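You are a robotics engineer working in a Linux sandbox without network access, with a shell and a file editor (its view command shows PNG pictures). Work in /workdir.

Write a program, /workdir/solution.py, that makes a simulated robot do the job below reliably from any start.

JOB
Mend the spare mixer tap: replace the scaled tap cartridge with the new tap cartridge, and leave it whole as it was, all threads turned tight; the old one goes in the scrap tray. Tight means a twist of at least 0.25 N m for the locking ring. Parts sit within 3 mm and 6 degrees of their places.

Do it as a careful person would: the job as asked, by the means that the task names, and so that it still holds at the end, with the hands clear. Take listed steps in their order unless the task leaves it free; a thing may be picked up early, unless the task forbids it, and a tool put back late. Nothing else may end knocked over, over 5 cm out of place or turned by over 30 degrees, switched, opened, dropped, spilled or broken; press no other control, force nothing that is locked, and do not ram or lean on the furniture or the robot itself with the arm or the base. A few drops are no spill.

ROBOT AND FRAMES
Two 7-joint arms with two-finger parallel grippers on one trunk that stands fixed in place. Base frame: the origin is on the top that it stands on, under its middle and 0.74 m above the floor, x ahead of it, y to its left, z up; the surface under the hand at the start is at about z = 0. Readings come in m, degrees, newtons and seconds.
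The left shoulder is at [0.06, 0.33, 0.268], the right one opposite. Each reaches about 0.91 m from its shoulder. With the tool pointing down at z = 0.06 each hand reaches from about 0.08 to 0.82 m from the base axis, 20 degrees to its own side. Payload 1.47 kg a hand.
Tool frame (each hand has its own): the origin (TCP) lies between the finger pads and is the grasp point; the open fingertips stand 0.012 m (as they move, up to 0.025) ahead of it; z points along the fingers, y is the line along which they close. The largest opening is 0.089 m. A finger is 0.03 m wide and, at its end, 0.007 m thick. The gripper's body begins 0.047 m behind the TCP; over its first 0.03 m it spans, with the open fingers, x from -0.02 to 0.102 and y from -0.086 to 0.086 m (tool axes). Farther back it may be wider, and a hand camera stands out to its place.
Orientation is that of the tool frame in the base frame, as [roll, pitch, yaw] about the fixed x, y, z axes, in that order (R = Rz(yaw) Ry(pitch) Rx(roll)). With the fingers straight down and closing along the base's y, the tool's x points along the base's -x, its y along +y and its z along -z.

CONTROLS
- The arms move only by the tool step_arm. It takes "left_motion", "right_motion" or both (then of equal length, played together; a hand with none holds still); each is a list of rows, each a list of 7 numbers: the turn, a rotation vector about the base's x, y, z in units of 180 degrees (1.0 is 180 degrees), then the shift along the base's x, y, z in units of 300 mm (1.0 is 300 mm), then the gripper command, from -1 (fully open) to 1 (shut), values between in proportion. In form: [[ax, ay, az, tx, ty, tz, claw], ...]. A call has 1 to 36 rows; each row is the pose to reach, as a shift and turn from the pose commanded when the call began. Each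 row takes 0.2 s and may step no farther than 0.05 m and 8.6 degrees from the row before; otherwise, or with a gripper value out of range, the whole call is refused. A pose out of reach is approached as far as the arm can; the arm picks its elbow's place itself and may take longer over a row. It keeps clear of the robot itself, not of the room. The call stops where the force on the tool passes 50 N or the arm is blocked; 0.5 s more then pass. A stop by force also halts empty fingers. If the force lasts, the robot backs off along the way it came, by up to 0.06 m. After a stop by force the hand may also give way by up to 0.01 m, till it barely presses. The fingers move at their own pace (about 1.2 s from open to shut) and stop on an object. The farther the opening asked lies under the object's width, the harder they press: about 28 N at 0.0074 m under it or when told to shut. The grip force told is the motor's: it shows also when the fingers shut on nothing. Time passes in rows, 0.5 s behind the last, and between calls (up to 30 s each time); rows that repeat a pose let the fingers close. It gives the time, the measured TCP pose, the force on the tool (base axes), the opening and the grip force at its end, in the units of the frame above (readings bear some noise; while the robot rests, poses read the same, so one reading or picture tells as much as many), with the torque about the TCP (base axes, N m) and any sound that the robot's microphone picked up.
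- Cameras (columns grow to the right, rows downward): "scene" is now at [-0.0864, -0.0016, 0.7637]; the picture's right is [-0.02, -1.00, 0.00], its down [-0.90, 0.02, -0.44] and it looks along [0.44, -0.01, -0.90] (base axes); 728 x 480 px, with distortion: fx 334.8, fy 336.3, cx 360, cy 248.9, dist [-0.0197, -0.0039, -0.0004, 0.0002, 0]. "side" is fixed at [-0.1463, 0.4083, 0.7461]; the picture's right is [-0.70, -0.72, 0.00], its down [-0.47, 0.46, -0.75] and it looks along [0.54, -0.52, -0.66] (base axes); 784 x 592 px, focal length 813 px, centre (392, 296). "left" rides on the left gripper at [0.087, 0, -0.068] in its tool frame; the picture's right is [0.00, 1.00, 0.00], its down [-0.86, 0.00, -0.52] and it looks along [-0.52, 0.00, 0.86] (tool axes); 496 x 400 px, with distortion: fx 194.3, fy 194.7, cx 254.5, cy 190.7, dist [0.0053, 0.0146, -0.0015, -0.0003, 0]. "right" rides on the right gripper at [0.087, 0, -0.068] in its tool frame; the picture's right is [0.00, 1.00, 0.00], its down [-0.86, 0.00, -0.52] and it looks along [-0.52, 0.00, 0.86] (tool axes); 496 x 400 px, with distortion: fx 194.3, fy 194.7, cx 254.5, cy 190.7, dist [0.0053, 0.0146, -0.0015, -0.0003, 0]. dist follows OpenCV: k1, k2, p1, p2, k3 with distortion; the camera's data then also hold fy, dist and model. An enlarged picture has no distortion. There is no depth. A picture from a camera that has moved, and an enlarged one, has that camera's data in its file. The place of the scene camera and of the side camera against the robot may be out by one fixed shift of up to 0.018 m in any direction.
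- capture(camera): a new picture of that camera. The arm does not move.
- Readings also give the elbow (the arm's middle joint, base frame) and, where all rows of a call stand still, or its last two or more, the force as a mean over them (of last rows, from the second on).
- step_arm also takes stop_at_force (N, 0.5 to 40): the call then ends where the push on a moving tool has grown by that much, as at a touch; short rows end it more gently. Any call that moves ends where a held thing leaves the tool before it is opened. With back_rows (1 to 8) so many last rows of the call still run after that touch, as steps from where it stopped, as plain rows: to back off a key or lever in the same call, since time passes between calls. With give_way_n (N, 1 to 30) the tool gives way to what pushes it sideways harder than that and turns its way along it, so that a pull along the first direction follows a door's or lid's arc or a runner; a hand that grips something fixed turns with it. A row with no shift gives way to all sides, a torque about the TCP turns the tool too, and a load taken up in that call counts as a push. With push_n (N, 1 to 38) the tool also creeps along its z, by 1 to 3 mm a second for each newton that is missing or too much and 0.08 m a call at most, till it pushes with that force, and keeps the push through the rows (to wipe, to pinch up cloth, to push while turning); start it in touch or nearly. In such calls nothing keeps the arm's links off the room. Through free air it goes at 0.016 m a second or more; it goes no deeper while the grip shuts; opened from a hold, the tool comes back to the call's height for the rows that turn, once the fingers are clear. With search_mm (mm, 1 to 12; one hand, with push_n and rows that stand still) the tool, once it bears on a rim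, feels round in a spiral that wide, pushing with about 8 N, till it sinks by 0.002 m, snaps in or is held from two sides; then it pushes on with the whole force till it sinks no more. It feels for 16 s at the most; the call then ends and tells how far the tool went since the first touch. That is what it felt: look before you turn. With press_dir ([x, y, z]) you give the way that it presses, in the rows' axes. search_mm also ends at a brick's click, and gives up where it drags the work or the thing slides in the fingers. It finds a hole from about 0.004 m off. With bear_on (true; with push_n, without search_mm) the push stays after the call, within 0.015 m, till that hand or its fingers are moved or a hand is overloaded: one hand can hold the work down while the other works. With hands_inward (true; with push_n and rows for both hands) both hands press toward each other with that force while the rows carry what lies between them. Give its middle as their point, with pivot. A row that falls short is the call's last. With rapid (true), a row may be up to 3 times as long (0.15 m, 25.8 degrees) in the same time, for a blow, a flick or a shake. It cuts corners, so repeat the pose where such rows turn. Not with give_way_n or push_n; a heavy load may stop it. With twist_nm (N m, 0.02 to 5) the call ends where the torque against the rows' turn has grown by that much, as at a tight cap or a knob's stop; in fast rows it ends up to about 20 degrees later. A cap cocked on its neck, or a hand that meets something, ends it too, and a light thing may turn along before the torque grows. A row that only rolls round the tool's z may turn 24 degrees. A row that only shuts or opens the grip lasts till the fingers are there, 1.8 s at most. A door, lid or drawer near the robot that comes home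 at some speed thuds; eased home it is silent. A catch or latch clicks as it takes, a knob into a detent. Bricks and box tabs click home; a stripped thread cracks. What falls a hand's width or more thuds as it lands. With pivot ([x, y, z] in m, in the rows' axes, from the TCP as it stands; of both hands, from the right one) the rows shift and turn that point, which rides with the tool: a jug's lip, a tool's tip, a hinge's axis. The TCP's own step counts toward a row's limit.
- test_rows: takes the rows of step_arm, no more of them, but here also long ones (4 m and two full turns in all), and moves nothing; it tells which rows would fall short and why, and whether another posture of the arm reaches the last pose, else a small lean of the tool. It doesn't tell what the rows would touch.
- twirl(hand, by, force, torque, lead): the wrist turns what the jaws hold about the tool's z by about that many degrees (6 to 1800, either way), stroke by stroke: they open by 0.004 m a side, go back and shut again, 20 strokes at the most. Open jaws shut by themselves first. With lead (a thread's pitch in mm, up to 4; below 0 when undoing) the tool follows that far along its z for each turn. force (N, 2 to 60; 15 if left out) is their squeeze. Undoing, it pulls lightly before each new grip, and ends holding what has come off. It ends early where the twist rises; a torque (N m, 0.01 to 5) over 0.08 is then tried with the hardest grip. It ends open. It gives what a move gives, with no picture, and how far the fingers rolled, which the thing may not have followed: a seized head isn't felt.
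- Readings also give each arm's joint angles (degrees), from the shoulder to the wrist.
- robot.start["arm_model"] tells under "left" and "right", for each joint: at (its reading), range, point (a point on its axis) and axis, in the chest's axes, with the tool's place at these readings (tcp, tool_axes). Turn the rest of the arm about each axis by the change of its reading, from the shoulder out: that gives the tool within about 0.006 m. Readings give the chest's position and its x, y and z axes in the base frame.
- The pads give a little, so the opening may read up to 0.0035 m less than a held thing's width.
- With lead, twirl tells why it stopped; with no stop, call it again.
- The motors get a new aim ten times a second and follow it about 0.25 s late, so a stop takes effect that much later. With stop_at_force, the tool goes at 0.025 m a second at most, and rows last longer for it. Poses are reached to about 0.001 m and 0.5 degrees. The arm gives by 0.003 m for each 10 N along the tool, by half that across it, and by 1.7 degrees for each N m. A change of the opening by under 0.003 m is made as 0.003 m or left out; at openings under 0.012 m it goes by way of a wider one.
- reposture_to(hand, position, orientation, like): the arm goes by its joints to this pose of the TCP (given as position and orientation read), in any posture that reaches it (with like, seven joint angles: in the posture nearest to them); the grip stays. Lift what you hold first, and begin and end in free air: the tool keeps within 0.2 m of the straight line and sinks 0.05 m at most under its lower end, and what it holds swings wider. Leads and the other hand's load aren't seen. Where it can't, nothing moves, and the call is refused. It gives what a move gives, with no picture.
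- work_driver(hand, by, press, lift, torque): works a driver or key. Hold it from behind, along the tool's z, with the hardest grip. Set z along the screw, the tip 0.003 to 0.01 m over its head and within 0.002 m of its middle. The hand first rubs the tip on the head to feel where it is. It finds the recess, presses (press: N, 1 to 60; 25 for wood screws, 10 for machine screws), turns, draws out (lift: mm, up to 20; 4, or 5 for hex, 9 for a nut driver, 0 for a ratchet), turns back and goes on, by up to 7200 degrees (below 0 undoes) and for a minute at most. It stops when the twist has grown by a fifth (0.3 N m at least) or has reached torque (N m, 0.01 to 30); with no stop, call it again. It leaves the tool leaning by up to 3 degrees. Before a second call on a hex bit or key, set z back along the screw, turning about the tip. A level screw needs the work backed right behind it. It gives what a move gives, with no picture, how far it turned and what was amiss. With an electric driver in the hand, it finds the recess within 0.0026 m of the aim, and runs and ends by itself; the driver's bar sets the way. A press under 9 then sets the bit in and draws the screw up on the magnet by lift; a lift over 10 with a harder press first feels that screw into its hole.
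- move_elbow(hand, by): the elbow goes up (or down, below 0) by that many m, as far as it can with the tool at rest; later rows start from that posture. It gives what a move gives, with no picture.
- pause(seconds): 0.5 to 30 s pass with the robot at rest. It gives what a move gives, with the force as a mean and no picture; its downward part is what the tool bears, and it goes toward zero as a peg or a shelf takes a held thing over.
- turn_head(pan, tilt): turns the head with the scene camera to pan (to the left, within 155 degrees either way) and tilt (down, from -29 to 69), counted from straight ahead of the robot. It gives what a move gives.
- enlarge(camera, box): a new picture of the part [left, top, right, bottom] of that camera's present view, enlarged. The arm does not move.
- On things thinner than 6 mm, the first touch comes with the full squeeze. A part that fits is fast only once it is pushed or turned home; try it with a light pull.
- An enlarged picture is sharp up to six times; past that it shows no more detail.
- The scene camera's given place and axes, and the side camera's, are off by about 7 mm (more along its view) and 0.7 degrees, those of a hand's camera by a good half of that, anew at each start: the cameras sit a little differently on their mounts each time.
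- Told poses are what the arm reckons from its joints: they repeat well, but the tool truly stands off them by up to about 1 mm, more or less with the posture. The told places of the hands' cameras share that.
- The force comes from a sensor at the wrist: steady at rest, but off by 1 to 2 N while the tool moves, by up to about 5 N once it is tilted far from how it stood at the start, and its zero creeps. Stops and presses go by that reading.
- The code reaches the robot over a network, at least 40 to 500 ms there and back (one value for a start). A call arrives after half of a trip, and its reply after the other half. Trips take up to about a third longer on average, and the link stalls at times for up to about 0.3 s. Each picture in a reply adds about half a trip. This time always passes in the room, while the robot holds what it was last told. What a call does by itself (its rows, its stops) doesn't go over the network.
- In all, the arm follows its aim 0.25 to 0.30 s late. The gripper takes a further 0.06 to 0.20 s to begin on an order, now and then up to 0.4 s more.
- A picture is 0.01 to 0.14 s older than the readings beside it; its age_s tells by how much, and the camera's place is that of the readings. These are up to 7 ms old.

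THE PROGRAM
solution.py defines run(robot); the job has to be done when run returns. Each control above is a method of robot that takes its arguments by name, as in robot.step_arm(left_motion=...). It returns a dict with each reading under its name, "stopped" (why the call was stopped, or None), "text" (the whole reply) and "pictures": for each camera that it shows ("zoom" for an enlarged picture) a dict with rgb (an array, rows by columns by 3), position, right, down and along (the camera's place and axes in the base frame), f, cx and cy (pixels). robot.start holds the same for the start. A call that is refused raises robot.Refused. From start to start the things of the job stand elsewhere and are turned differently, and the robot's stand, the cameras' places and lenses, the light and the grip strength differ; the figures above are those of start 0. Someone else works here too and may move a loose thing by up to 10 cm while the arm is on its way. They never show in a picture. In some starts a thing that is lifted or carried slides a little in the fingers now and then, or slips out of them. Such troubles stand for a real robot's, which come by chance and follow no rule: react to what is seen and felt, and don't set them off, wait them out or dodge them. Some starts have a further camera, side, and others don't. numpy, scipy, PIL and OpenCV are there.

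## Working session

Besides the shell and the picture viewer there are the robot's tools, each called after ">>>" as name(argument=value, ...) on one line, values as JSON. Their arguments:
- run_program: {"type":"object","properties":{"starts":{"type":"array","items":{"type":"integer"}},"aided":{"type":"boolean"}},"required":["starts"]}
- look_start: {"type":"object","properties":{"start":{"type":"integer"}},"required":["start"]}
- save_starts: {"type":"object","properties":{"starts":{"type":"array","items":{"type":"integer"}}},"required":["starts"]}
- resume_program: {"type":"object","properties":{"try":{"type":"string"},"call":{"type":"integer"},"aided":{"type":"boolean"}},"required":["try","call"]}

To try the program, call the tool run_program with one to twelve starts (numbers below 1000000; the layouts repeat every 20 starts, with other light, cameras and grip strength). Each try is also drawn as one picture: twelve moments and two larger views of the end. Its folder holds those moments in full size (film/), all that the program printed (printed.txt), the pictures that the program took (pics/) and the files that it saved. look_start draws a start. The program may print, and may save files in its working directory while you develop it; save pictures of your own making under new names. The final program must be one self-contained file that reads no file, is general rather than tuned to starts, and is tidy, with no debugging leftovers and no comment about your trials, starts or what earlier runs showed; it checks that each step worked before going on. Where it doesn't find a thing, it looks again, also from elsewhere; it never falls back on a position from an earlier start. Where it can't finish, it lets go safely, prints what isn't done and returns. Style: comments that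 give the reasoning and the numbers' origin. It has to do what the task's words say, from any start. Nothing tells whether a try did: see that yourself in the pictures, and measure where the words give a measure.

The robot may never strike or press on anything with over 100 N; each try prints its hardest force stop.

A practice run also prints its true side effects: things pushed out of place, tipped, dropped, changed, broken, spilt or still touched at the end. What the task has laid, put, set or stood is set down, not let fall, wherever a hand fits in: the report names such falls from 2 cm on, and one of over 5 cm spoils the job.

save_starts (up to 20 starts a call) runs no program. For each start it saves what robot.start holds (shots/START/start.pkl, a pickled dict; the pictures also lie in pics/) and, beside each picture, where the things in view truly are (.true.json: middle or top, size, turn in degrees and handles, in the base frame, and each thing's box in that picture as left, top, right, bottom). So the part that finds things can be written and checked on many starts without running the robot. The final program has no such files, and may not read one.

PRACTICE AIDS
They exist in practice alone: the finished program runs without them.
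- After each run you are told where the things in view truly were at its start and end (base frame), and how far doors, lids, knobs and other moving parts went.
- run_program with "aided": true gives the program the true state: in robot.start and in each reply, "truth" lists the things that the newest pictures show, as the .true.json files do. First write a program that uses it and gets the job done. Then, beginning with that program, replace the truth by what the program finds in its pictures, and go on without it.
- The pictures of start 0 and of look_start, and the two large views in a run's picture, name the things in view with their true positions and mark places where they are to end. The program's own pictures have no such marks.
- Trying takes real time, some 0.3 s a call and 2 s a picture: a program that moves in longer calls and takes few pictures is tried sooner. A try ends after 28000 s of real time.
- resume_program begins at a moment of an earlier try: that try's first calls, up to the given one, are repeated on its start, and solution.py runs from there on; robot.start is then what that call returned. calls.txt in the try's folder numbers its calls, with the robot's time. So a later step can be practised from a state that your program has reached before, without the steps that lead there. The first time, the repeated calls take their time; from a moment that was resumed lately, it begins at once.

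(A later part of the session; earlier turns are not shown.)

```bash
cd /workdir/dev/v3; cat p5_scene.py p6_scout.py
```

```text
# --------------------------------------------------------------------- scene

TRAVEL = 0.25           # TCP height at which a held part clears the tap
STAND_OFF = 0.065       # a part is looked at from this far behind its grip


class Scene:
    """What is known to be where."""

    def __init__(self):
        self.tap = None                             # pose of the tap
        self.fitted = [OLD, RING, DOME, HANDLE]     # the parts that sit square on it, from the bottom up
        self.loose = {}                             # part -> pose, of those that stand or lie about
        self.around = {POSTS: upright()}            # shape -> pose, of trays and leaflet
        self.arms = []

    def things(self, *but):
        """(shape, pose) of all things, hands and carried parts but those named."""
        things = [(shape, pose) for shape, pose in self.around.items() if shape not in but]
        things += [(part.shape, pose) for part, pose in self.loose.items() if part not in but]
        if self.tap and "tap" not in but:
            things.append((tap_shape([part for part in self.fitted if part not in but]), self.tap))
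        for arm in self.arms:
            if arm not in but:
                things.append((hand_shape(arm.gap), arm.pose))
                if arm.held and arm.held not in but:
                    things.append((arm.held.shape, arm.held_pose))
        return things

    def floor(self, places):
        """Height of what a thing would stand on at these places."""
        heights = np.zeros(np.shape(places)[:-1])
        for tray in (PARTS_TRAY, SCRAP_TRAY):
            if tray in self.around:
                inside = np.abs(self.around[tray].inverse()(places)[..., :2]).max(-1) < 0.1
                heights = np.where(inside, TRAY_FLOOR, heights)
        if self.tap:
            local = self.tap.inverse()(places)
            inside = (np.abs(local[..., 0] - 0.03) < 0.09) & (np.abs(local[..., 1]) < 0.06)
            heights = np.where(inside, BLOCK_TOP, heights)
        return heights

    def grounded(self, places):
        return places + UP * (self.floor(places) - places[..., 2])[..., None]

    def headroom(self, grip):
        """How far the hand stays above the floor in a grip."""
        points = grip.pose(hand_points(grip.width))
        return (points[:, 2] - self.floor(points)).min()

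    def lies_on_tap(self, part):
        """Whether a loose part has come to rest on top of the tap."""
        return part in self.loose and self.loose[part](part.shape.middle)[2] > 0.11

    def in_scrap(self, part):
        middle = self.around[SCRAP_TRAY].inverse()(self.loose[part](part.shape.middle))
        return np.abs(middle[:2]).max() < 0.085 and middle[2] < 0.05


class Room:
    """How near points come to some things. Each thing counts as solid down to the table, so a
    hand that is clear at some pose is clear all the way up from there."""

    CELL, CORNER, COUNT = 0.0025, np.array([-0.2, -0.7]), np.array([440, 600])
    SPREADS = np.arange(12) * CELL

    def __init__(self, things):
        tops = np.full(self.COUNT, -1, np.float32)
        for shape, pose in things:
            points = pose(shape.skin())
            np.maximum.at(tops, self.cells(points), points[:, 2])
        # The map of heights, with the things grown sideways by one cell after another.
        self.tops = np.array([cv2.dilate(tops, cv2.getStructuringElement(cv2.MORPH_ELLIPSE, (2 * k + 3,) * 2))
                              for k in range(len(self.SPREADS))])

    def cells(self, points):
        return tuple(np.clip(np.rint((points[:, :2] - self.CORNER) / self.CELL).astype(int), 0, self.COUNT - 1).T)

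    def clearance(self, points):
        """Heights are known better than places, so they are given 2 mm."""
        x, y = self.cells(points)
        near = points[:, 2] - self.tops[-1, x, y] < 0.03
        above = points[near, 2] - self.tops[:, x[near], y[near]] + 0.002
        return np.maximum(above, self.SPREADS[:, None]).min(initial=0.03)


class Arm(Hand):
    """A hand that minds the things around it and the part that it carries."""

    def __init__(self, rig, name, scene):
        super().__init__(rig, name)
        self.scene = scene
        self.grip = None        # the grip last taken
        self.in_hand = None     # the gripped part's pose in the tool frame
        self.held = None        # the part, while it is carried
        scene.arms.append(self)

    @property
    def held_pose(self):
        return self.pose @ self.in_hand

    @property
    def gripping(self):
        """The pads give, so the gap may read up to 3.5 mm under the part's width."""
        return bool(self.grip) and self.asked_gap == 0 and abs(self.gap - self.grip.width) < 0.004

    def check_hold(self):
        if self.held and not self.gripping:
            raise Mishap(f"the {self.held.name} left the fingers")

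    def points(self, pose, width):
        """Points on the forearm, the hand and what it carries, were the tool at this pose."""
        points = [self.forearm(pose), pose(hand_points(width))]
        return np.vstack(points + [(pose @ self.in_hand)(self.held.shape.skin(0.01))] if self.held else points)

    def steer(self, pose, **how):
        """Move where the hand should meet nothing."""
        stopped = self.go(pose, **how)
        self.check_hold()
        if stopped:
            raise Mishap(f"the {self.name} hand met something on its way")
        if length(self.pose.pos - pose.pos) > 0.01:
            raise Mishap(f"the {self.name} arm fell short")

    def rise(self, height=TRAVEL):
        if self.pose.pos[2] < height - 0.005:
            self.steer(self.pose.raised_to(height), step=0.015 if self.held else 0.03)

    def cross(self, poses, gap=None):
        """Go straight up, then across to above the first pose, at the lowest height that clears all.

        Nothing moves unless the arm can go on from there through the poses; tells whether it can.
        """
        room, width = Room(self.scene.things(self)), max(self.gap, gap or 0)
        for height in np.arange(TRAVEL, 0.38, 0.04):
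            start, end = self.pose.raised_to(height), poses[0].raised_to(height)
            if min(room.clearance(self.points(way, width)) for way in self.route(start, end, 30)) > 0.014:
                break
        if not self.reaches([start, *self.route(start, end, 6), *poses]):
            return False
        self.rise(height)
        for way in self.route(start, end):
            self.steer(way, gap=gap)
        return True

    def travel(self, pose, gap=None):
        if not self.cross([pose], gap):
            raise Mishap(f"the {self.name} arm cannot go where it should")
        if not self.pose.is_near(pose, 0.002, 0.5):
            self.steer(pose, step=0.025)

    def choose(self, grips, room, back=0.0):
        """Take the cheapest of these grips that is clear and in reach, and go above the pose that
        lies so far back from it. None if there is none.

        Clearance takes long to reckon, so it is added to a grip's cost only once that is the lowest.
        """
        queue = [(grip.cost + self.strain(grip.pose), False, index) for index, grip in enumerate(grips)]
        queue, refused = sorted(entry for entry in queue if entry[0] < np.inf), []
        while queue and len(refused) < 12:
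            cost, reckoned, index = heapq.heappop(queue)
            pose, width = grips[index][:2]
            if any(pose.is_near(other, 0.03, 25) for other in refused):
                continue
            if not reckoned:
                clear = min(room.clearance(self.points(pose.back(share * STAND_OFF), width)) for share in (0, 0.4, 1))
                if clear > 0.0035:
                    heapq.heappush(queue, (cost + 20 * max(0, 0.025 - clear), True, index))
            elif self.cross([pose.back(back), pose], None if self.held else min(width + SLACK, OPEN)):
                return grips[index]
            else:
                refused.append(pose)
        return None

    def hover(self, point, height, roll=0):
        """Bring the hand over a point, or near that; tells whether the arm could."""
        azimuth = self.azimuth(point)
        out = np.clip(apart(point, self.shoulder), 0.25, 0.62)
        pose = Pose(pointing_down(azimuth + roll), at(self.shoulder + heading(azimuth) * out, height))
        if self.held is HANDLE:     # its lever hides what lies straight below
            pose = pose.shifted(0.09 * pose.rot[:, 1] * np.sign(pose.rot[:, 1] @ (self.shoulder - pose.pos)))
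        if not self.cross([pose]):
            return False
        if Room(self.scene.things(self)).clearance(self.points(pose, self.gap)) < 0.01:
            pose = self.pose
        self.steer(pose, step=0.025, rest=1)      # at rest, as a picture is a little older than its pose
        return True

    def park(self):
        """Out to the side, above the leaflet's top and out of the scene camera's way."""
        place = np.array([0.33, 0.45 * self.side, 0.36])
        pose = Pose(pointing_down(self.azimuth(place) - 110 * self.side), place)
        if not self.pose.is_near(pose, 0.01, 3):
            start = self.pose.raised_to(0.33)
            for way in [start, *self.route(start, pose)]:
                self.steer(way)

    def close_on(self, part, pose, grip):
        """Come in round a part from the stand-off, feeling for anything in the way, and grip."""
        self.grip = grip
        self.settle(grip.pose.back(STAND_OFF))
        self.steer(grip.pose, step=0.005, stop_at_force=6)
        self.settle(grip.pose)
        self.tare()
        self.move(gap=0)
        if not self.gripping:
            raise Mishap(f"the fingers missed the {part.name}")
        self.in_hand = self.pose.inverse() @ pose

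    def let_go(self):
        """Take the load off, open, and draw back along the fingers."""
        self.load(0)
        self.held = None
        self.move(gap=min(max(self.gap, self.grip.width) + SLACK, OPEN))
        self.steer(self.pose.back(STAND_OFF), step=0.02, rest=1)

    def get_clear(self):
        """After a mishap: keep a part that is still carried, let go of all else, and go up."""
        if not self.gripping or self.held in self.scene.fitted:
            self.held = None
        if self.grip and not self.held:
            if self.asked_gap == 0:
                self.let_go()
            elif self.pose.is_near(self.grip.pose, STAND_OFF, 10):
                self.go(self.pose.back(STAND_OFF), step=0.02)
        self.rise()


# ------------------------------------------------------------------- looking

class Scout:
    """Finds and measures things, and notes them in the scene."""

    def __init__(self, rig, scene, left, clear_view):
        self.rig, self.scene, self.left, self.clear_view = rig, scene, left, clear_view
        self.eyes = Eyes(rig, left)

    def screens(self, *but):
        """All that may hide the things named from a camera."""
        left = self.left
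        screens = self.scene.things(left, *but) + [(hand_shape(left.gap, camera=False), left.pose)]
        return screens + [(left.held.shape, left.held_pose)] if left.held and left.held not in but else screens

    def zoom(self, point, size, *but):
        return self.eyes.zoom("left", point, size, self.screens(*but))

    # ---- finding

    def overview(self, pan, *but):
        self.clear_view()
        if length(np.subtract(self.rig.readings["head pan, tilt"], (pan, 62))) > 1:
            self.rig.call("turn_head", pan=pan, tilt=62)
        return self.eyes.look("scene", self.screens(*but))

    def outlooks(self, thing, near, step):
        """Wide views with the places to try in them: from over the place where a thing was last
        known, then from the head, then from over the whole table."""
        for roll in () if near is None else (-100, 100, 0):
            if self.left.hover(near, 0.3, roll):
                yield self.eyes.look("left", self.screens(thing)), grid(at(near, 0), 0.17, step)
        table = grid(np.array([0.4, 0.05, 0]), 0.6, step)
        for pan in (0, 25, -25):
            yield self.overview(pan, thing), table[np.abs(table[:, 0] - 0.4) < 0.35]
        for y, roll in itertools.product((0.35, 0.1, -0.15), (-100, 100)):
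            middle = np.array([0.35, y, 0])
            if self.left.hover(middle, 0.33, roll):
                yield self.eyes.look("left", self.screens(thing)), grid(middle, 0.27, step)

    def seek(self, thing, shapes, stances, near, least, step):
        """Pose of a standing thing, which may have any of these shapes; None if it is not found.

        What a wide view suggests counts only once an enlarged view bears it out.
        """
        yaw = 5 * (len(stances) > 1)
        for view, places in self.outlooks(thing, near, step):
            places = self.scene.grounded(places) if thing is NEW else places
            hints = [(match, shape) for shape in shapes
                     for match in view.search(shape, stances, places, step, sliding(step / 2, yaw), 0.0015, 8)]
            for hint, shape in sorted(hints, key=lambda entry: -entry[0].score)[:3]:
                if hint.score > 0.12:
                    size = max(1.3 * shape.extent, 0.12)
                    close = self.eyes.zoom(view.name, hint.pose(shape.middle), size, self.screens(thing))
                    match = close.refine(shape, hint.pose, sliding(0.002, yaw / 2), 0.002, size / 250)
                    if match.score > least:
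                        return match.pose
        return None

    def find_tap(self, unsure=None):
        """Find the tap wherever it stands; the part named may or may not be on it."""
        tap, rest = self.scene.tap, [part for part in self.scene.fitted if part is not unsure]
        shapes = [tap_shape(rest), tap_shape(rest + [unsure])] if unsure else [tap_shape(rest)]
        if tap:
            pose = self.seek("tap", shapes, yaws(tap.yaw - 40, tap.yaw + 41, 10), tap.pos, 0.25, 0.006)
        else:
            pose = self.seek("tap", shapes, yaws(0, 360, 10), None, 0.25, 0.012)
        if not pose:
            raise Failed("the tap was not found")
        self.scene.tap = pose

    def examine(self, part, spot):
        """Match of a part that lies near a spot in any attitude, as it may lean on something."""
        view = self.zoom(spot, max(0.13, 1.5 * part.shape.extent), part)
        stances = part.stances(np.arange(0, 360, 22.5), (-20, 0, 20))
        match = view.search(part.shape, stances, self.scene.grounded(grid(spot, 0.024, 0.004)), 0.004,
                            tumbling(0.002, 8), keep=8)[0]
        if match.pose and match.pose.tilt < 6:      # simply standing, if that fits about as well
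            standing = upright(self.scene.grounded(match.pose.pos), match.pose.yaw)
            standing = view.refine(part.shape, standing, sliding(0.002, 0 if part.is_round else 3), 0.002, 0.0003)
            if standing.score > 0.85 * match.score:
                return standing
        return match

    def examine_tap(self, part):
        """Match of a part on top of the tap, be it square or askew."""
        view, axis = self.measure_tap(without=part), self.scene.tap.pos
        view.screens = self.screens(part)
        places = np.vstack([grid(at(axis, z), 0.012, 0.004) for z in np.arange(part.seat, part.entry + 0.03, 0.004)])
        middle = UP * part.height / 2
        stances = [Pose(stance.rot, middle - stance.rot @ middle)
                   for stance in part.stances((0, 15, 30, 45, -15, -30), (-20, 0, 20))]
        return view.search(part.shape, stances, places, 0.004, tumbling(0.002, 6), keep=8)[0]

    def find_part(self, part, near):
        """Find a part that has fallen or been moved, on the tap or anywhere about.

        A match counts at once if it is a sure one. A fair one counts when three views have shown
        nothing better.
        """
        scene, best = self.scene, NO_MATCH
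        may_be_on_tap = part in scene.fitted or apart(near, scene.tap.pos) < 0.1
        scene.loose.pop(part, None)
        if may_be_on_tap:
            self.find_tap(unsure=part)
            scene.fitted = [other for other in scene.fitted if other is not part]
            self.left.hover(scene.tap.pos, TRAVEL, self.left.roll(self.left.pose))
            best = self.examine_tap(part)
        outlooks = self.outlooks(part, near, 0.006)
        for count in itertools.count():
            if best.score > (0.55 if count < 3 else 0.36):
                break
            view, places = next(outlooks, (None, None))
            if not view:
                raise Failed(f"the {part.name} was not found")
            hints = view.search(part.shape, part.stances((0, 90, 180, 270)), scene.grounded(places), 0.006,
                                sliding(0.003, 5), 0.0015, 12)
            spots = []
            for hint in hints:
                spot = hint.pose(part.shape.middle) if hint.score > 0.12 else None
                if spot is not None and len(spots) < 4 and all(apart(spot, other) > 0.02 for other in spots):
                    spots.append(spot)
                    if best.score <= 0.55 and (view.name == "left" or self.left.hover(spot, 0.3)):
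                        best = max(best, self.examine(part, spot), key=lambda match: match.score)
        # The parts have little play on the tap: one that is well down on it cannot be askew.
        height = best.pose.pos[2]
        square = height < part.seat + 0.007 or (height < part.entry and best.pose.tilt < 4)
        if square and apart(best.pose.pos, scene.tap.pos) < 0.003:
            scene.fitted.append(part)
        else:
            scene.loose[part] = best.pose

    # ---- measuring from where the hand is

    def measure_tap(self, without=None):
        """Measure the tap's axis. Gives the view."""
        tap = self.scene.tap
        view = self.zoom(at(tap.pos, 0.14), 0.13, "tap")
        if without:
            view.screens.append((without.shape, tap.shifted(UP * without.seat)))
        shape = tap_shape([part for part in self.scene.fitted if part is not without])
        match = view.search(shape, [Pose(tap.rot)], grid(tap.pos, 0.01, 0.002), 0.002, sliding(0.001))[0]
        if match.score < 0.28:
            raise Mishap("the tap is not where it was")
        self.scene.tap = match.pose
        return view

    def measure_spout(self):
        """Measure which way the tap points, from the long edges of its block and spout."""
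        tap = self.scene.tap
        view = self.zoom(tap(np.array([0.03, 0, 0.08])), 0.25, "tap")
        match = view.refine(tap_shape(self.scene.fitted), tap, sliding(0.001, 3), 0.002, 0.0007)
        if match.score < 0.25:
            raise Mishap("the tap is not where it was")
        self.scene.tap = Pose(match.pose.rot, tap.pos)

    def measure_on_tap(self, part):
        """Pose of a part on the tap's axis, at whatever height it sits."""
        view, tap = self.measure_tap(without=part), self.scene.tap
        view.screens = self.screens(part)
        places = tap.pos + UP * np.arange(part.seat - 0.002, part.entry + 0.003, 0.001)[:, None]
        moves, stances = [(UP * 0.001, STILL)], [Pose(tap.rot)]
        if not part.is_round:
            moves, stances = moves + [(STILL, UP * 5)], yaws(tap.yaw, tap.yaw + 360, 10)
        match = view.search(part.shape, stances, places, 0.002, moves)[0]
        if match.score < 0.3:
            raise Mishap(f"the {part.name} is not on the tap")
        return match.pose

    def measure_loose(self, part):
        """Measure a loose part, and give its pose."""
        pose = self.scene.loose[part]
        view = self.zoom(pose(part.shape.middle), 0.12, part)
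        stances = [upright(yaw=yaw) @ Pose(pose.rot) for yaw in ((0,) if part.is_round else range(-20, 21, 10))]
        if pose.tilt < 0.1:
            moves = sliding(0.0012, 0 if part.is_round else 5)
        else:
            moves = tumbling(0.0012, 4, pose.rot.T[:2 if part.is_round else 3])
        match = view.search(part.shape, stances, grid(pose.pos, 0.02, 0.0025), 0.0025, moves)[0]
        if match.score < 0.35:
            raise Mishap(f"the {part.name} is not where it was")
        self.scene.loose[part] = match.pose
        return match.pose

    def measure_in_hand(self):
        """See how the carried part sits in the left hand: it may slide and tip between the pads."""
        part, tool, pose = self.left.held, self.left.pose, self.left.held_pose
        (x, y, z), middle = tool.rot.T, UP * part.height / 2
        view = self.zoom(pose(part.shape.middle), 0.11, part)
        rots = [turn(y, tip) @ pose.rot for tip in (0, -10, 10, -20, 20)]
        places = np.array([pose(middle) + (x * a + z * b) * MM for a in range(-8, 9, 2) for b in range(-12, 15, 2)])
        moves = [(x * MM, STILL), (y * MM / 2, STILL), (z * MM, STILL), (STILL, y * 3)]
        moves += [(STILL, pose.rot[:, 2] * 3)] * (not part.is_round)
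        match = view.search(part.shape, [Pose(rot, -rot @ middle) for rot in rots], places, 0.002, moves)[0]
        if match.score < 0.3:
            raise Mishap(f"the {part.name} does not sit in the fingers as it should")
        # Less than this is within the measurement's own error, and the grip is the better guide.
        if not match.pose.is_near(pose, 1.5 * MM, 1.8):
            centred = match.pose.shifted(y * ((pose(middle) - match.pose(middle)) @ y))
            self.left.in_hand = tool.inverse() @ centred
        return self.left.held_pose

    def measure_tray(self, tray):
        """Measure a tray; look for it if it is not there."""
        pose, view = self.scene.around[tray], self.eyes.look("left", self.screens(tray))
        match = view.search(tray, yaws(pose.yaw - 8, pose.yaw + 9, 4), grid(pose.pos, 0.03, 0.005), 0.005,
                            sliding(0.003, 2), 0.0015, 2)[0]
        pose = match.pose if match.score > 0.45 else self.seek(tray, [tray], yaws(0, 90, 8), pose.pos, 0.4, 0.012)
        if not pose:
            raise Failed("a tray was not found again")
        self.scene.around[tray] = pose

    # ---- the first look round

    def survey(self):
        scene = self.scene
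        for shape, stances in ((LEAFLET, yaws(-150, -29, 5)), (PARTS_TRAY, yaws(0, 90, 8)),
                               (SCRAP_TRAY, yaws(0, 90, 8))):
            pose = self.seek(shape, [shape], stances, None, 0.35, 0.018)
            if pose:
                scene.around[shape] = pose
        if SCRAP_TRAY not in scene.around:
            raise Failed("the scrap tray was not found")
        self.find_tap()
        pose = self.seek(NEW, [NEW.shape], [upright()], None, 0.35, 0.006)
        if not pose:
            raise Failed("the new cartridge was not found")
        scene.loose[NEW] = pose

    def map_bench(self):
        """Places to stand things on, and how far each is from where the table's own colour ends."""
        scene, view = self.scene, self.overview(0)
        places = grid(np.array([0.35, 0.25, 0]), 0.5, 0.01).reshape(101, 101, 3)
        hues, floor = view.sample(view.hues(), places), scene.floor(places)
        bare = view.shows(places.reshape(-1, 3)).reshape(101, 101) & (floor == 0)
        wood = length(hues - np.median(hues[bare & (apart(places, scene.tap.pos) < 0.2)], axis=0)) < 0.13
        table = ndimage.binary_closing(wood | ~bare & view.covers(places), iterations=2)
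        margins = ndimage.distance_transform_edt(table, 0.01)
        fit = (margins > 0.06) & (wood & bare | (floor == TRAY_FLOOR))
        return places[fit], margins[fit]

    def calibrate(self):
        """Look at the handle from five sides and heights: that gives the hand camera's true pose
        and the tap's. The head camera is out by up to 2 cm, so the rest is measured anew too."""
        scene, left, sightings, wides = self.scene, self.left, [], []
        for roll, height in ((-130, 0.33), (-130, 0.235), (-45, 0.27), (45, 0.33), (130, 0.33)):
            left.travel(Pose(pointing_down(left.azimuth(scene.tap.pos) + roll), at(scene.tap.pos, height)), OPEN)
            left.move(rest=2)
            handle, reach = scene.tap.shifted(UP * HANDLE.seat), 0.015 if sightings else 0.04
            view = self.zoom(handle(UP * HANDLE.height), 0.06 + 2 * reach, "tap")
            match = view.search(HANDLE.shape, yaws(handle.yaw - 8, handle.yaw + 9, 8), grid(handle.pos, reach, 0.003),
                                0.003, sliding(0.0015, 4, 0.004), 0.0002)[0]
            if match.score < 0.4:
                raise Mishap("the tap is not where it was")
            if not sightings:
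                scene.tap = upright(at(match.pose.pos, 0), match.pose.yaw)
            sightings.append((view, match.pose))
            if height > 0.3:
                wides.append((self.eyes.look("left"), left.pose))
        scene.tap, misfit = self.eyes.calibrate(sightings)
        if misfit > 0.7 * MM:
            raise Mishap("the views of the tap do not agree")
        for thing in [shape for shape in scene.around if shape is not POSTS] + [NEW]:
            poses, shape = (scene.loose, NEW.shape) if thing is NEW else (scene.around, thing)
            best = Match(poses[thing], 0.35)
            for view, tool in wides:
                view.camera = tool @ self.eyes.mount @ self.eyes.fix
                view.screens = scene.things(left, thing) + [(hand_shape(OPEN, camera=False), tool)]
                match = view.search(shape, [Pose(best.pose.rot)], grid(poses[thing].pos, 0.03, 0.005), 0.005,
                                    sliding(0.003, 0 if thing is NEW else 2), 0.0015, 2)[0]
                best = max(best, match, key=lambda entry: entry.score)
            poses[thing] = best.pose
```

```bash
cd /workdir/dev/v3; cat p7_job.py
```

```text
# ----------------------------------------------------------------------- job

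THREAD = 0.006          # length of the ring's thread; its pitch is 1.5 mm
STROKE = 240            # of the wrist's 350 degrees; turns the ring 1 mm along its thread
MEETING = np.array([0.35, 0, 0.37])     # where level hands can meet, with their cameras above all things


class Job:
    def __init__(self, robot):
        self.rig, self.scene = Rig(robot), Scene()
        self.left, self.right = Arm(self.rig, "left", self.scene), Arm(self.rig, "right", self.scene)
        self.scout = Scout(self.rig, self.scene, self.left, self.clear_view)
        self.way_out = []       # the right hand's way back from the spout
        self.bench = None       # places to stand things on, and their distances from the table's edge

    def clear_view(self):
        self.let_tap_go()
        self.left.park()
        self.right.park()

    def look_round(self):
        self.scout.survey()
        self.bench = self.scout.map_bench()

    # ---- holding the tap

    def hold_tap(self):
        """Grip the spout from its end, leaning out of the left hand's way.

        The tap stands loose and weighs less than the pull that its parts need. The spout climbs
        at 12 degrees; 66 mm from the tap's axis its middle is 87 mm high and 22.8 mm thick.
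        """
        if self.way_out:
            return
        left, right, axis, spout = self.left, self.right, self.scene.tap.pos, self.scene.tap.yaw
        outward, sideways = heading(spout), heading(spout + 90)
        # The left hand watches from behind the tap, in case that is moved meanwhile.
        watches = [Pose(pointing_down(spout + off), at(axis - 0.19 * outward, 0.3)) for off in (180, 130)]
        left.travel(watches[0] if abs(left.roll(watches[0])) < 150 else watches[1])
        start = Pose(pointing_down(min(spout + 10, -70)), np.array([0.36, -0.2, 0.36]))
        for way in right.route(right.pose, start):
            right.steer(way, gap=0.045)
        room = Room(self.scene.things("tap", right))
        leans = [(46, 26), (46, 35), (45, 45), (42, 60), (39, 60)]
        inward = [(46, -35), (46, -25)]     # toward the robot: better for a spout that points ahead
        for tilt, side in inward + leans if spout > -65 else leans + inward:
            rot = turn(turn(sideways, -12) @ outward, -side) @ turn(sideways, tilt) @ pointing_down(spout)
            grip = Pose(rot, at(axis, 0.087) + 0.066 * outward).back(0.008)
            before = grip.back(0.05)
            away = UP + 0.35 * outward + sideways * np.sign(side) * max(0, abs(side) - 28) / 55
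            way = [before.shifted(0.16 * away), before.shifted(0.08 * away), before, grip]
            if (min(room.clearance(pose(hand_points(0.027))) for pose in way) > 0.0035
                    and right.reaches(way + [grip.shifted(-0.008 * UP)])):
                break
        else:
            raise Failed("the right hand cannot reach the spout")
        self.way_out = [way[0]]
        try:
            right.steer(way[0])
            self.scout.measure_spout()
            self.way_out = [before, way[0]]
            right.steer(before, step=0.025)
            right.steer(grip, step=0.005, stop_at_force=6)
            right.settle(grip)
            right.tare()
            right.move(gap=0)
            if abs(right.gap - 0.0228) > 0.004:
                raise Mishap("the right hand missed the spout")
        except Mishap:
            self.let_tap_go()
            raise

    def let_tap_go(self):
        if self.way_out:
            if self.right.asked_gap == 0:
                self.right.load(0)
                self.right.move(gap=0.045)
            for pose in self.way_out:
                self.right.go(pose, step=0.02)
            self.way_out = []
            self.right.park()

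    # ---- picking up and setting down

    def grip_on_tap(self, part, roll=None):
        """Grip the top part on the tap. Gives how far it sits above its seat."""
        left, seat = self.left, self.scene.tap.shifted(UP * part.seat)
        grips = part.square_grips if roll is None else [part.square_grip(left.azimuth(seat.pos) + roll - seat.yaw)]
        grips = [grip.moved(seat, 0.0005 * length(left.pose.turn_to(seat @ grip.pose))) for grip in grips]
        grip = left.choose(grips, Room(self.scene.things("tap", left, self.right)))
        if not grip:
            raise Mishap(f"the hand cannot get at the {part.name} on the tap")
        left.steer(grip.pose.raised_to(TRAVEL), rest=1)
        seen = self.scout.measure_on_tap(part)
        proud = seen.pos[2] - part.seat
        proud *= proud > 1.5 * MM       # less is the measurement's error
        pose = Pose(seen.rot, at(seen.pos, part.seat + proud))
        grip = grip.moved(pose @ seat.inverse())
        left.steer(grip.pose.back(STAND_OFF))
        left.close_on(part, pose, grip)
        return proud

    def grips_on(self, part):
        """The grips on a loose part that come from above and keep the fingers off the floor."""
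        pose, grips = self.scene.loose[part], []
        for grip in part.square_grips + part.other_grips:
            cost = 0.004 * length((pose @ grip.pose).lean)
            if part is HANDLE and grip.use == FITTING:      # the wrist must turn the lever over the spout later
                roll = abs(self.left.roll(self.scene.tap @ grip.pose))
                cost += 0.0005 * roll + 2 * (roll > 150)
            grips.append(grip.moved(pose, cost))
        return [grip for grip in grips if length(grip.pose.lean) < 62 and self.scene.headroom(grip) > MM]

    def pick_up(self, part):
        """Grip a loose part and lift it: with the left hand if that can, and squarely if there is room."""
        scene, pose = self.scene, self.scene.loose[part]
        on_tap = scene.lies_on_tap(part)
        if on_tap:
            self.hold_tap()     # the part may be jammed there
        else:
            self.let_tap_go()
        grips = self.grips_on(part)
        for arm in scene.arms[:1] if on_tap else scene.arms:
            grip = arm.choose(grips, Room(scene.things(part, arm)), STAND_OFF)
            if grip:
                break
            arm.park()
        else:
            raise Mishap(f"the {part.name} lies where no hand can grip it")
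        arm.steer(grip.pose.back(STAND_OFF), step=0.025, rest=1)
        seen = self.scout.measure_loose(part) if arm is self.left else pose
        if not seen.is_near(pose, 0.012, 20):
            self.pick_up(part)      # what was clear there need not be clear here
            return
        grip = grip.moved(seen @ pose.inverse())
        arm.close_on(part, seen, grip.moved(upright(UP * max(0, MM - scene.headroom(grip)))))
        if on_tap:
            self.pull(part)
        arm.held = part
        del scene.loose[part]
        arm.rise()

    def set_down(self, arm, places, costs):
        """Stand the carried part at the best of these places, and see that it stands. If the grip
        allows no better, the part is laid as it lay."""
        scene, part, watched = self.scene, arm.held, arm is self.left
        if watched:
            self.scout.measure_in_hand()
        stance = part.shape.resting((arm.grip.pose @ arm.in_hand).rot) if arm.grip.use == CARRYING else upright()
        tools = [turned @ stance @ arm.in_hand.inverse() for turned in yaws(0, 360, 30)]
        grip = arm.choose([arm.grip._replace(pose=tool.shifted(place), cost=cost) for tool in tools
                           for place, cost in zip(scene.grounded(places), costs)], Room(scene.things(arm)))
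        if not grip:
            raise Mishap(f"there is no room to set the {part.name} down")
        pose = grip.pose @ arm.in_hand
        # A part may have slid a centimetre on the way, so the last 2 cm are felt for.
        arm.steer(grip.pose.shifted(UP * 0.02), step=0.025, rest=2)
        arm.tare()
        touched = arm.move(-UP * 0.032, step=0.002, stop_at_force=3)
        arm.check_hold()
        off = (self.scout.measure_in_hand() if watched else arm.held_pose).pos[2] - pose.pos[2]
        if not touched or abs(off) > (0.004 if watched else 0.01):
            self.bench = [column[apart(self.bench[0], pose.pos) > 0.06] for column in self.bench]
            raise Mishap(f"the {part.name} did not come down on a level top")
        scene.loose[part] = pose
        arm.let_go()
        if watched:
            self.scout.measure_loose(part)
        else:
            arm.park()

    def set_aside(self, arm):
        """Set the carried part down near the tap, where the left hand takes it again with ease.

        Places in the parts tray or far from the table's edge are better, as round parts can roll.
        """
        scene, (places, margins) = self.scene, self.bench
        out, from_tap = apart(places, self.left.shoulder), apart(places, scene.tap.pos)
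        fit = (out > 0.3) & (out < 0.62) & (places[:, 0] > 0.12) & (from_tap > 0.14)
        if self.way_out:
            fit &= places[:, 1] > scene.tap.pos[1] + 0.05       # the other side is the right arm's
        fit &= apart(places, scene.around[SCRAP_TRAY].pos) > 0.2
        for pose in scene.loose.values():
            fit &= apart(places, pose.pos) > 0.09
        costs = (from_tap + np.where(scene.floor(places) == TRAY_FLOOR, 0, 0.04 + np.maximum(0, 0.16 - margins)))[fit]
        best = np.argsort(costs)[:900]
        self.set_down(arm, places[fit][best], costs[best])

    def hand_over(self):
        """Pass the carried part to the right hand, which grips it from its top; tells whether it could.

        The hands lean toward each other, and their fingers pass on different sides of the part.
        """
        left, right, part = self.left, self.right, self.left.held

        def taken(pose, grip):
            ahead, across, up = (pose @ grip.pose).rot[:, 2]
            return grip.moved(pose, 3 * (abs(ahead) + max(0, -across) + 3 * max(0, up)))
        self.let_tap_go()
        self.scout.measure_in_hand()
        fingers = left.in_hand.inverse()(hand_points(left.grip.width))
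        takes = [grip for grip in part.square_grips + part.other_grips if grip.use != CARRYING and not any(
            hand_shape(grip.width + more).touches(grip.pose.inverse()(fingers), 0.005) for more in (0, SLACK))]
        takes, offers = sorted(takes, key=lambda grip: grip.cost)[:24], []
        for lean, azimuth in itertools.product((90, 75, 60, 45), range(0, 360, 15)):
            tool = Pose(turn(AHEAD, -lean) @ pointing_down(azimuth), MEETING)
            answers = [taken(tool @ left.in_hand, grip) for grip in takes]
            cost = min((grip.cost + right.strain(grip.pose) for grip in answers), default=np.inf)
            offers.append(left.grip._replace(pose=tool, cost=cost))
        if not left.choose(offers, Room(self.scene.things(left))):
            return False
        left.move(rest=2)
        pose = self.scout.measure_in_hand()
        grip = right.choose([taken(pose, grip) for grip in takes], Room(self.scene.things(left, right)), 0.1)
        if not grip:
            return False
        left.tare()
        right.close_on(part, pose, grip)
        right.held = part
        left.let_go()
        left.park()
        return True

    def fetch(self, part):
        """Get a part squarely into the left hand. One that has fallen over is stood up first."""
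        left, right = self.left, self.right
        for _ in range(5):
            if right.held:
                self.set_aside(right)
            if not left.held:
                self.pick_up(part)
            if left.held and left.grip.use == FITTING:
                return
            if left.held and (left.grip.use == STANDING or not self.hand_over()):
                self.set_aside(left)
        raise Failed(f"the {part.name} could not be stood up")

    # ---- taking the tap apart

    def pull(self, part):
        """Draw a pushed-on part off, with the tap borne down by 22 N against the pull."""
        self.right.load(22)
        start, way = self.left.pose.pos[2], 0.038 if part is OLD else 0.004
        for _ in range(40):
            risen = self.left.pose.pos[2] - start
            if risen > way and self.left.force[2] > -2.5:
                return
            if self.left.force[2] < -42 or not self.left.gripping:
                break
            self.left.yield_and_feed(0.002 if risen < 0.002 else 0.004)
        raise Mishap(f"the {part.name} did not come off")

    def regrip_ring(self, roll, proud):
        """Let go of the ring, roll the wrist back, and grip it again, centred on the tap's axis."""
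        grip = Pose(pointing_down(self.left.azimuth(self.scene.tap.pos) + roll),
                    at(self.scene.tap.pos, RING.seat + RING.reach + proud))
        self.left.move(gap=RING.width + 0.012)
        back = self.left.route(self.left.pose, grip, 8)
        self.left.move(spin=sum(a.turn_to(b)[2] for a, b in zip([self.left.pose] + back, back)) * UP, rate=20)
        self.left.go(grip, rest=1)
        self.left.tare()
        self.left.move(gap=0)
        if not self.left.gripping:
            raise Mishap("the fingers missed the locking ring")
        self.left.in_hand = self.left.pose.inverse() @ self.scene.tap.shifted(UP * (RING.seat + proud))

    def unscrew(self, proud):
        """Undo the ring stroke by stroke, until a light tug lifts it."""
        self.right.load(8)
        for stroke in range(10):
            # The first stroke is slower: it has to break the ring loose.
            if self.left.move(UP * MM, UP * STROKE, rate=16 if stroke else 8):
                raise Mishap("the locking ring would not turn")
            proud = min(proud + MM, THREAD)
            if proud > THREAD - 1.5 * MM:
                height = self.left.pose.pos[2]
                self.left.move(UP * 0.0035, rest=2)
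                if self.left.pose.pos[2] - height > 0.002 and self.left.force[2] > -4:
                    return
                self.left.move(-UP * 0.0035)
            self.regrip_ring(-STROKE / 2, proud)
        raise Mishap("the locking ring did not come off")

    def detach(self, part):
        self.hold_tap()
        if part is RING:
            self.unscrew(self.grip_on_tap(part, -STROKE / 2))
        else:
            self.grip_on_tap(part)
            self.pull(part)
        self.left.held = part
        self.scene.fitted.remove(part)
        self.left.rise()

    def take_off(self, part):
        """A part that has slipped and fallen clear of the tap may lie there till it is needed."""
        if part in self.scene.fitted:
            self.detach(part)
        elif self.scene.lies_on_tap(part):
            self.pick_up(part)
        if self.left.held:
            self.set_aside(self.left)

    def scrap(self, part):
        """Stand the old cartridge well inside the scrap tray, and see both there."""
        scene, left = self.scene, self.left
        if part in scene.fitted:
            self.detach(part)
        elif part not in scene.loose or not scene.in_scrap(part):
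            self.fetch(part)
        self.let_tap_go()
        if left.held:
            left.hover(scene.around[SCRAP_TRAY].pos, TRAVEL, 90)
            self.scout.measure_tray(SCRAP_TRAY)
            places = grid(STILL, 0.06, 0.01)
            self.set_down(left, scene.around[SCRAP_TRAY](places), length(places))
        left.hover(scene.loose[part].pos, TRAVEL, left.roll(left.pose))
        self.scout.measure_tray(SCRAP_TRAY)
        if not scene.in_scrap(part):
            raise Mishap("the old cartridge is not in the scrap tray")

    # ---- putting it together

    def bring(self, part):
        """Bring the carried part straight over the tap's axis, just short of touching."""
        yaw = self.scene.tap.yaw
        if part is not HANDLE:      # the ring arrives with the wrist wound up for its first stroke
            azimuth = self.left.azimuth(self.scene.tap.pos) + (STROKE / 2 if part is RING else 0)
            yaw = azimuth - self.left.in_hand.inverse().yaw
        tool = upright(self.scene.tap.pos, yaw) @ self.left.in_hand.inverse()
        # Seen from straight above, the part hides the tap.
        aside = tool.rot[:, 1] * np.sign(tool.rot[:, 1] @ (self.left.shoulder - tool.pos))
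        self.left.travel(tool.shifted(0.06 * aside).raised_to(TRAVEL))
        self.left.move(rest=1)
        self.scout.measure_tap()
        if part is HANDLE:
            self.scout.measure_spout()
            yaw = self.scene.tap.yaw
        self.left.steer((upright(self.scene.tap.pos, yaw) @ self.left.in_hand.inverse()).raised_to(TRAVEL), rest=1)
        self.scout.measure_in_hand()
        tool = upright(at(self.scene.tap.pos, part.entry + 0.004), yaw) @ self.left.in_hand.inverse()
        self.left.settle(tool.raised_to(TRAVEL))
        self.left.steer(tool, step=0.005, stop_at_force=4)
        self.left.move(rest=2)
        self.left.tare()

    def push(self, part, most):
        """Feed the gripped part down, giving way sideways, until it takes this force."""
        for _ in range(50):
            if self.left.yield_and_feed(-0.002) > most:
                return
            self.left.check_hold()
            # By now the pads slide over the part, and the fingertips are about to meet the tap.
            if self.left.pose.pos[2] < part.seat + part.reach - 0.003:
                return

    def start_thread(self):
        """Lower the ring onto its thread. Its hole may catch on the cartridge; a twist frees it."""
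        for _ in range(4):
            self.push(RING, 5)
            if self.scout.measure_in_hand().pos[2] < RING.seat + THREAD + 0.003:
                return
            self.left.move(spin=UP * 15)
            self.left.move(spin=-UP * 15)
            self.left.yield_and_feed(MM)
        raise Mishap("the locking ring did not come down to its thread")

    def screw(self, proud):
        """Run the ring down stroke by stroke, and tighten it."""
        for _ in range(12):
            self.regrip_ring(STROKE / 2, proud)
            # Near the seat it turns slowly, since a stop takes effect a quarter second late.
            pieces = 2 if proud < 2.5 * MM else 1
            for _ in range(pieces):
                if self.left.move(-UP * MM / pieces, -UP * STROKE / pieces, rate=8 / pieces, twist_nm=0.2):
                    if self.tighten():
                        return
                    break
            proud = max(proud - MM, 0)
        raise Mishap("the locking ring did not come tight")

    def tighten(self):
        """Turn on in small steps until the twist is well over the 0.25 N m asked for.

        The pads slip at about 0.5 N m, which spares the thread, and single readings scatter by
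        0.2 N m while they do. So several must be high.
        """
        twists = []
        for _ in range(12):
            self.left.move(spin=-UP * 2.5, rest=2)
            twists.append(self.left.twist)
            self.rig.call("pause", seconds=0.5)
            twists.append(self.left.twist)
            if np.sum(np.array(twists) > 0.42) >= 2:
                return True
        return np.sum(np.array(twists) > 0.3) >= 4

    def press(self, part):
        """Press a part home with the fingertips, which can push harder than the pads can hold.

        On the dome they stand either side of the cartridge. Push fits take up to about 35 N.
        """
        gap = 0.03 if part is DOME else 0.014
        top = Pose(pointing_down(self.left.pose.yaw), at(self.scene.tap.pos, part.seat + part.height + fingertips(gap)))
        self.left.move(gap=gap)
        self.left.settle(top.shifted(UP * 0.03))
        self.left.tare()
        self.left.move(-UP * 0.036, step=0.003, stop_at_force=3)
        heard = len(self.rig.sounds)
        for _ in range(20):
            if self.left.yield_and_feed(-0.0015) > 40 or self.snapped(heard):
                break
        self.left.load(0)
        self.left.move(UP * 0.004)
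        self.left.go(top.raised_to(TRAVEL), step=0.02, rest=1)

    def snapped(self, since):
        return any("snap" in sound or "click" in sound for sound in self.rig.sounds[since:])

    def put_on(self, part):
        """Fit a part, make it fast, and see that it sits at its place."""
        left = self.left
        if part in self.scene.fitted:
            self.let_tap_go()
            self.grip_on_tap(part, STROKE / 2 if part is RING else None)
            left.held = part
        else:
            self.fetch(part)
            self.let_tap_go()
            self.bring(part)
            self.scene.fitted.append(part)
        heard = len(self.rig.sounds)
        if part is RING:
            self.start_thread()
            proud = np.clip(left.held_pose.pos[2] - RING.seat, 0, THREAD)
            left.load(0)
            left.held = None
            self.screw(proud)
        else:
            # The pads slide on the dome at 19 N and on the handle soon after; on the cartridge
            # the fingertips come to bear on its shoulder.
            self.push(part, {NEW: 36, DOME: 14, HANDLE: 20}[part])
        left.let_go()
        if part in (DOME, HANDLE) and not self.snapped(heard):
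            self.press(part)
        self.check_seated(part)

    def check_seated(self, part):
        """A part that is off by more than the task allows, less the measurement's error, comes off again."""
        self.left.steer(self.left.pose.raised_to(TRAVEL), gap=part.width + SLACK, rest=1)
        pose = self.scout.measure_on_tap(part)
        if part is HANDLE:
            self.scout.measure_spout()
        if pose.pos[2] - part.seat > 0.002 or (part is HANDLE and abs(wrap(pose.yaw - self.scene.tap.yaw)) > 4):
            self.detach(part)
            self.set_aside(self.left)
            raise Mishap(f"the {part.name} did not sit at its place")

    # ---- when a step goes wrong

    def regroup(self, part):
        """Get the hands clear, and find out anew where the tap and the part are."""
        scene, left, right = self.scene, self.left, self.right
        self.rig.call("pause", seconds=2)       # what has fallen comes to rest
        last = scene.loose.get(part, (right if right.held else left).pose).pos
        if not self.way_out:
            right.get_clear()
        left.get_clear()
        if not self.way_out:
            right.park()
        if part and not left.held and not right.held:
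            self.scout.find_part(part, last)
        else:
            self.scout.find_tap()

    def insist(self, step, part=None):
        """Do a step; after a mishap look again and take it up from where things then are."""
        for attempt in range(8):
            try:
                if attempt:
                    self.regroup(part)
                return step(part) if part else step()
            except Mishap as mishap:
                reason = mishap
        raise Failed(reason)

    def wind_up(self):
        """Leave nothing in the hands, and both of them clear of the work."""
        def put_away(arm):
            arm.get_clear()
            if arm.held:
                self.set_aside(arm)
        actions = [functools.partial(put_away, self.left), self.let_tap_go, self.left.park,
                   functools.partial(put_away, self.right), self.right.park]
        for action in actions:
            try:
                action()
            except (Mishap, Failed, self.rig.robot.Refused) as error:
                print(f"While clearing away: {error}.")

    def steps(self):
        """(what it achieves, action) in order."""
        steps = [("find the things", self.look_round),
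                 ("measure the tap", functools.partial(self.insist, self.scout.calibrate))]
        for verb, step, parts in (("take off", self.take_off, (HANDLE, DOME, RING)), ("scrap", self.scrap, (OLD,)),
                                  ("fit", self.put_on, (NEW, RING, DOME, HANDLE))):
            steps += [(f"{verb} the {part.name}", functools.partial(self.insist, step, part)) for part in parts]
        return steps


def run(robot):
    job = Job(robot)
    steps = job.steps()
    try:
        while steps:
            steps[0][1]()
            steps.pop(0)
    except (Mishap, Failed, robot.Refused) as error:
        print(f"Stopped: {error}. Not done: {'; '.join(name for name, _ in steps)}.")
    job.wind_up()
    if not steps:
        print("The tap has its new cartridge and is whole again; the old one is in the scrap tray.")
```

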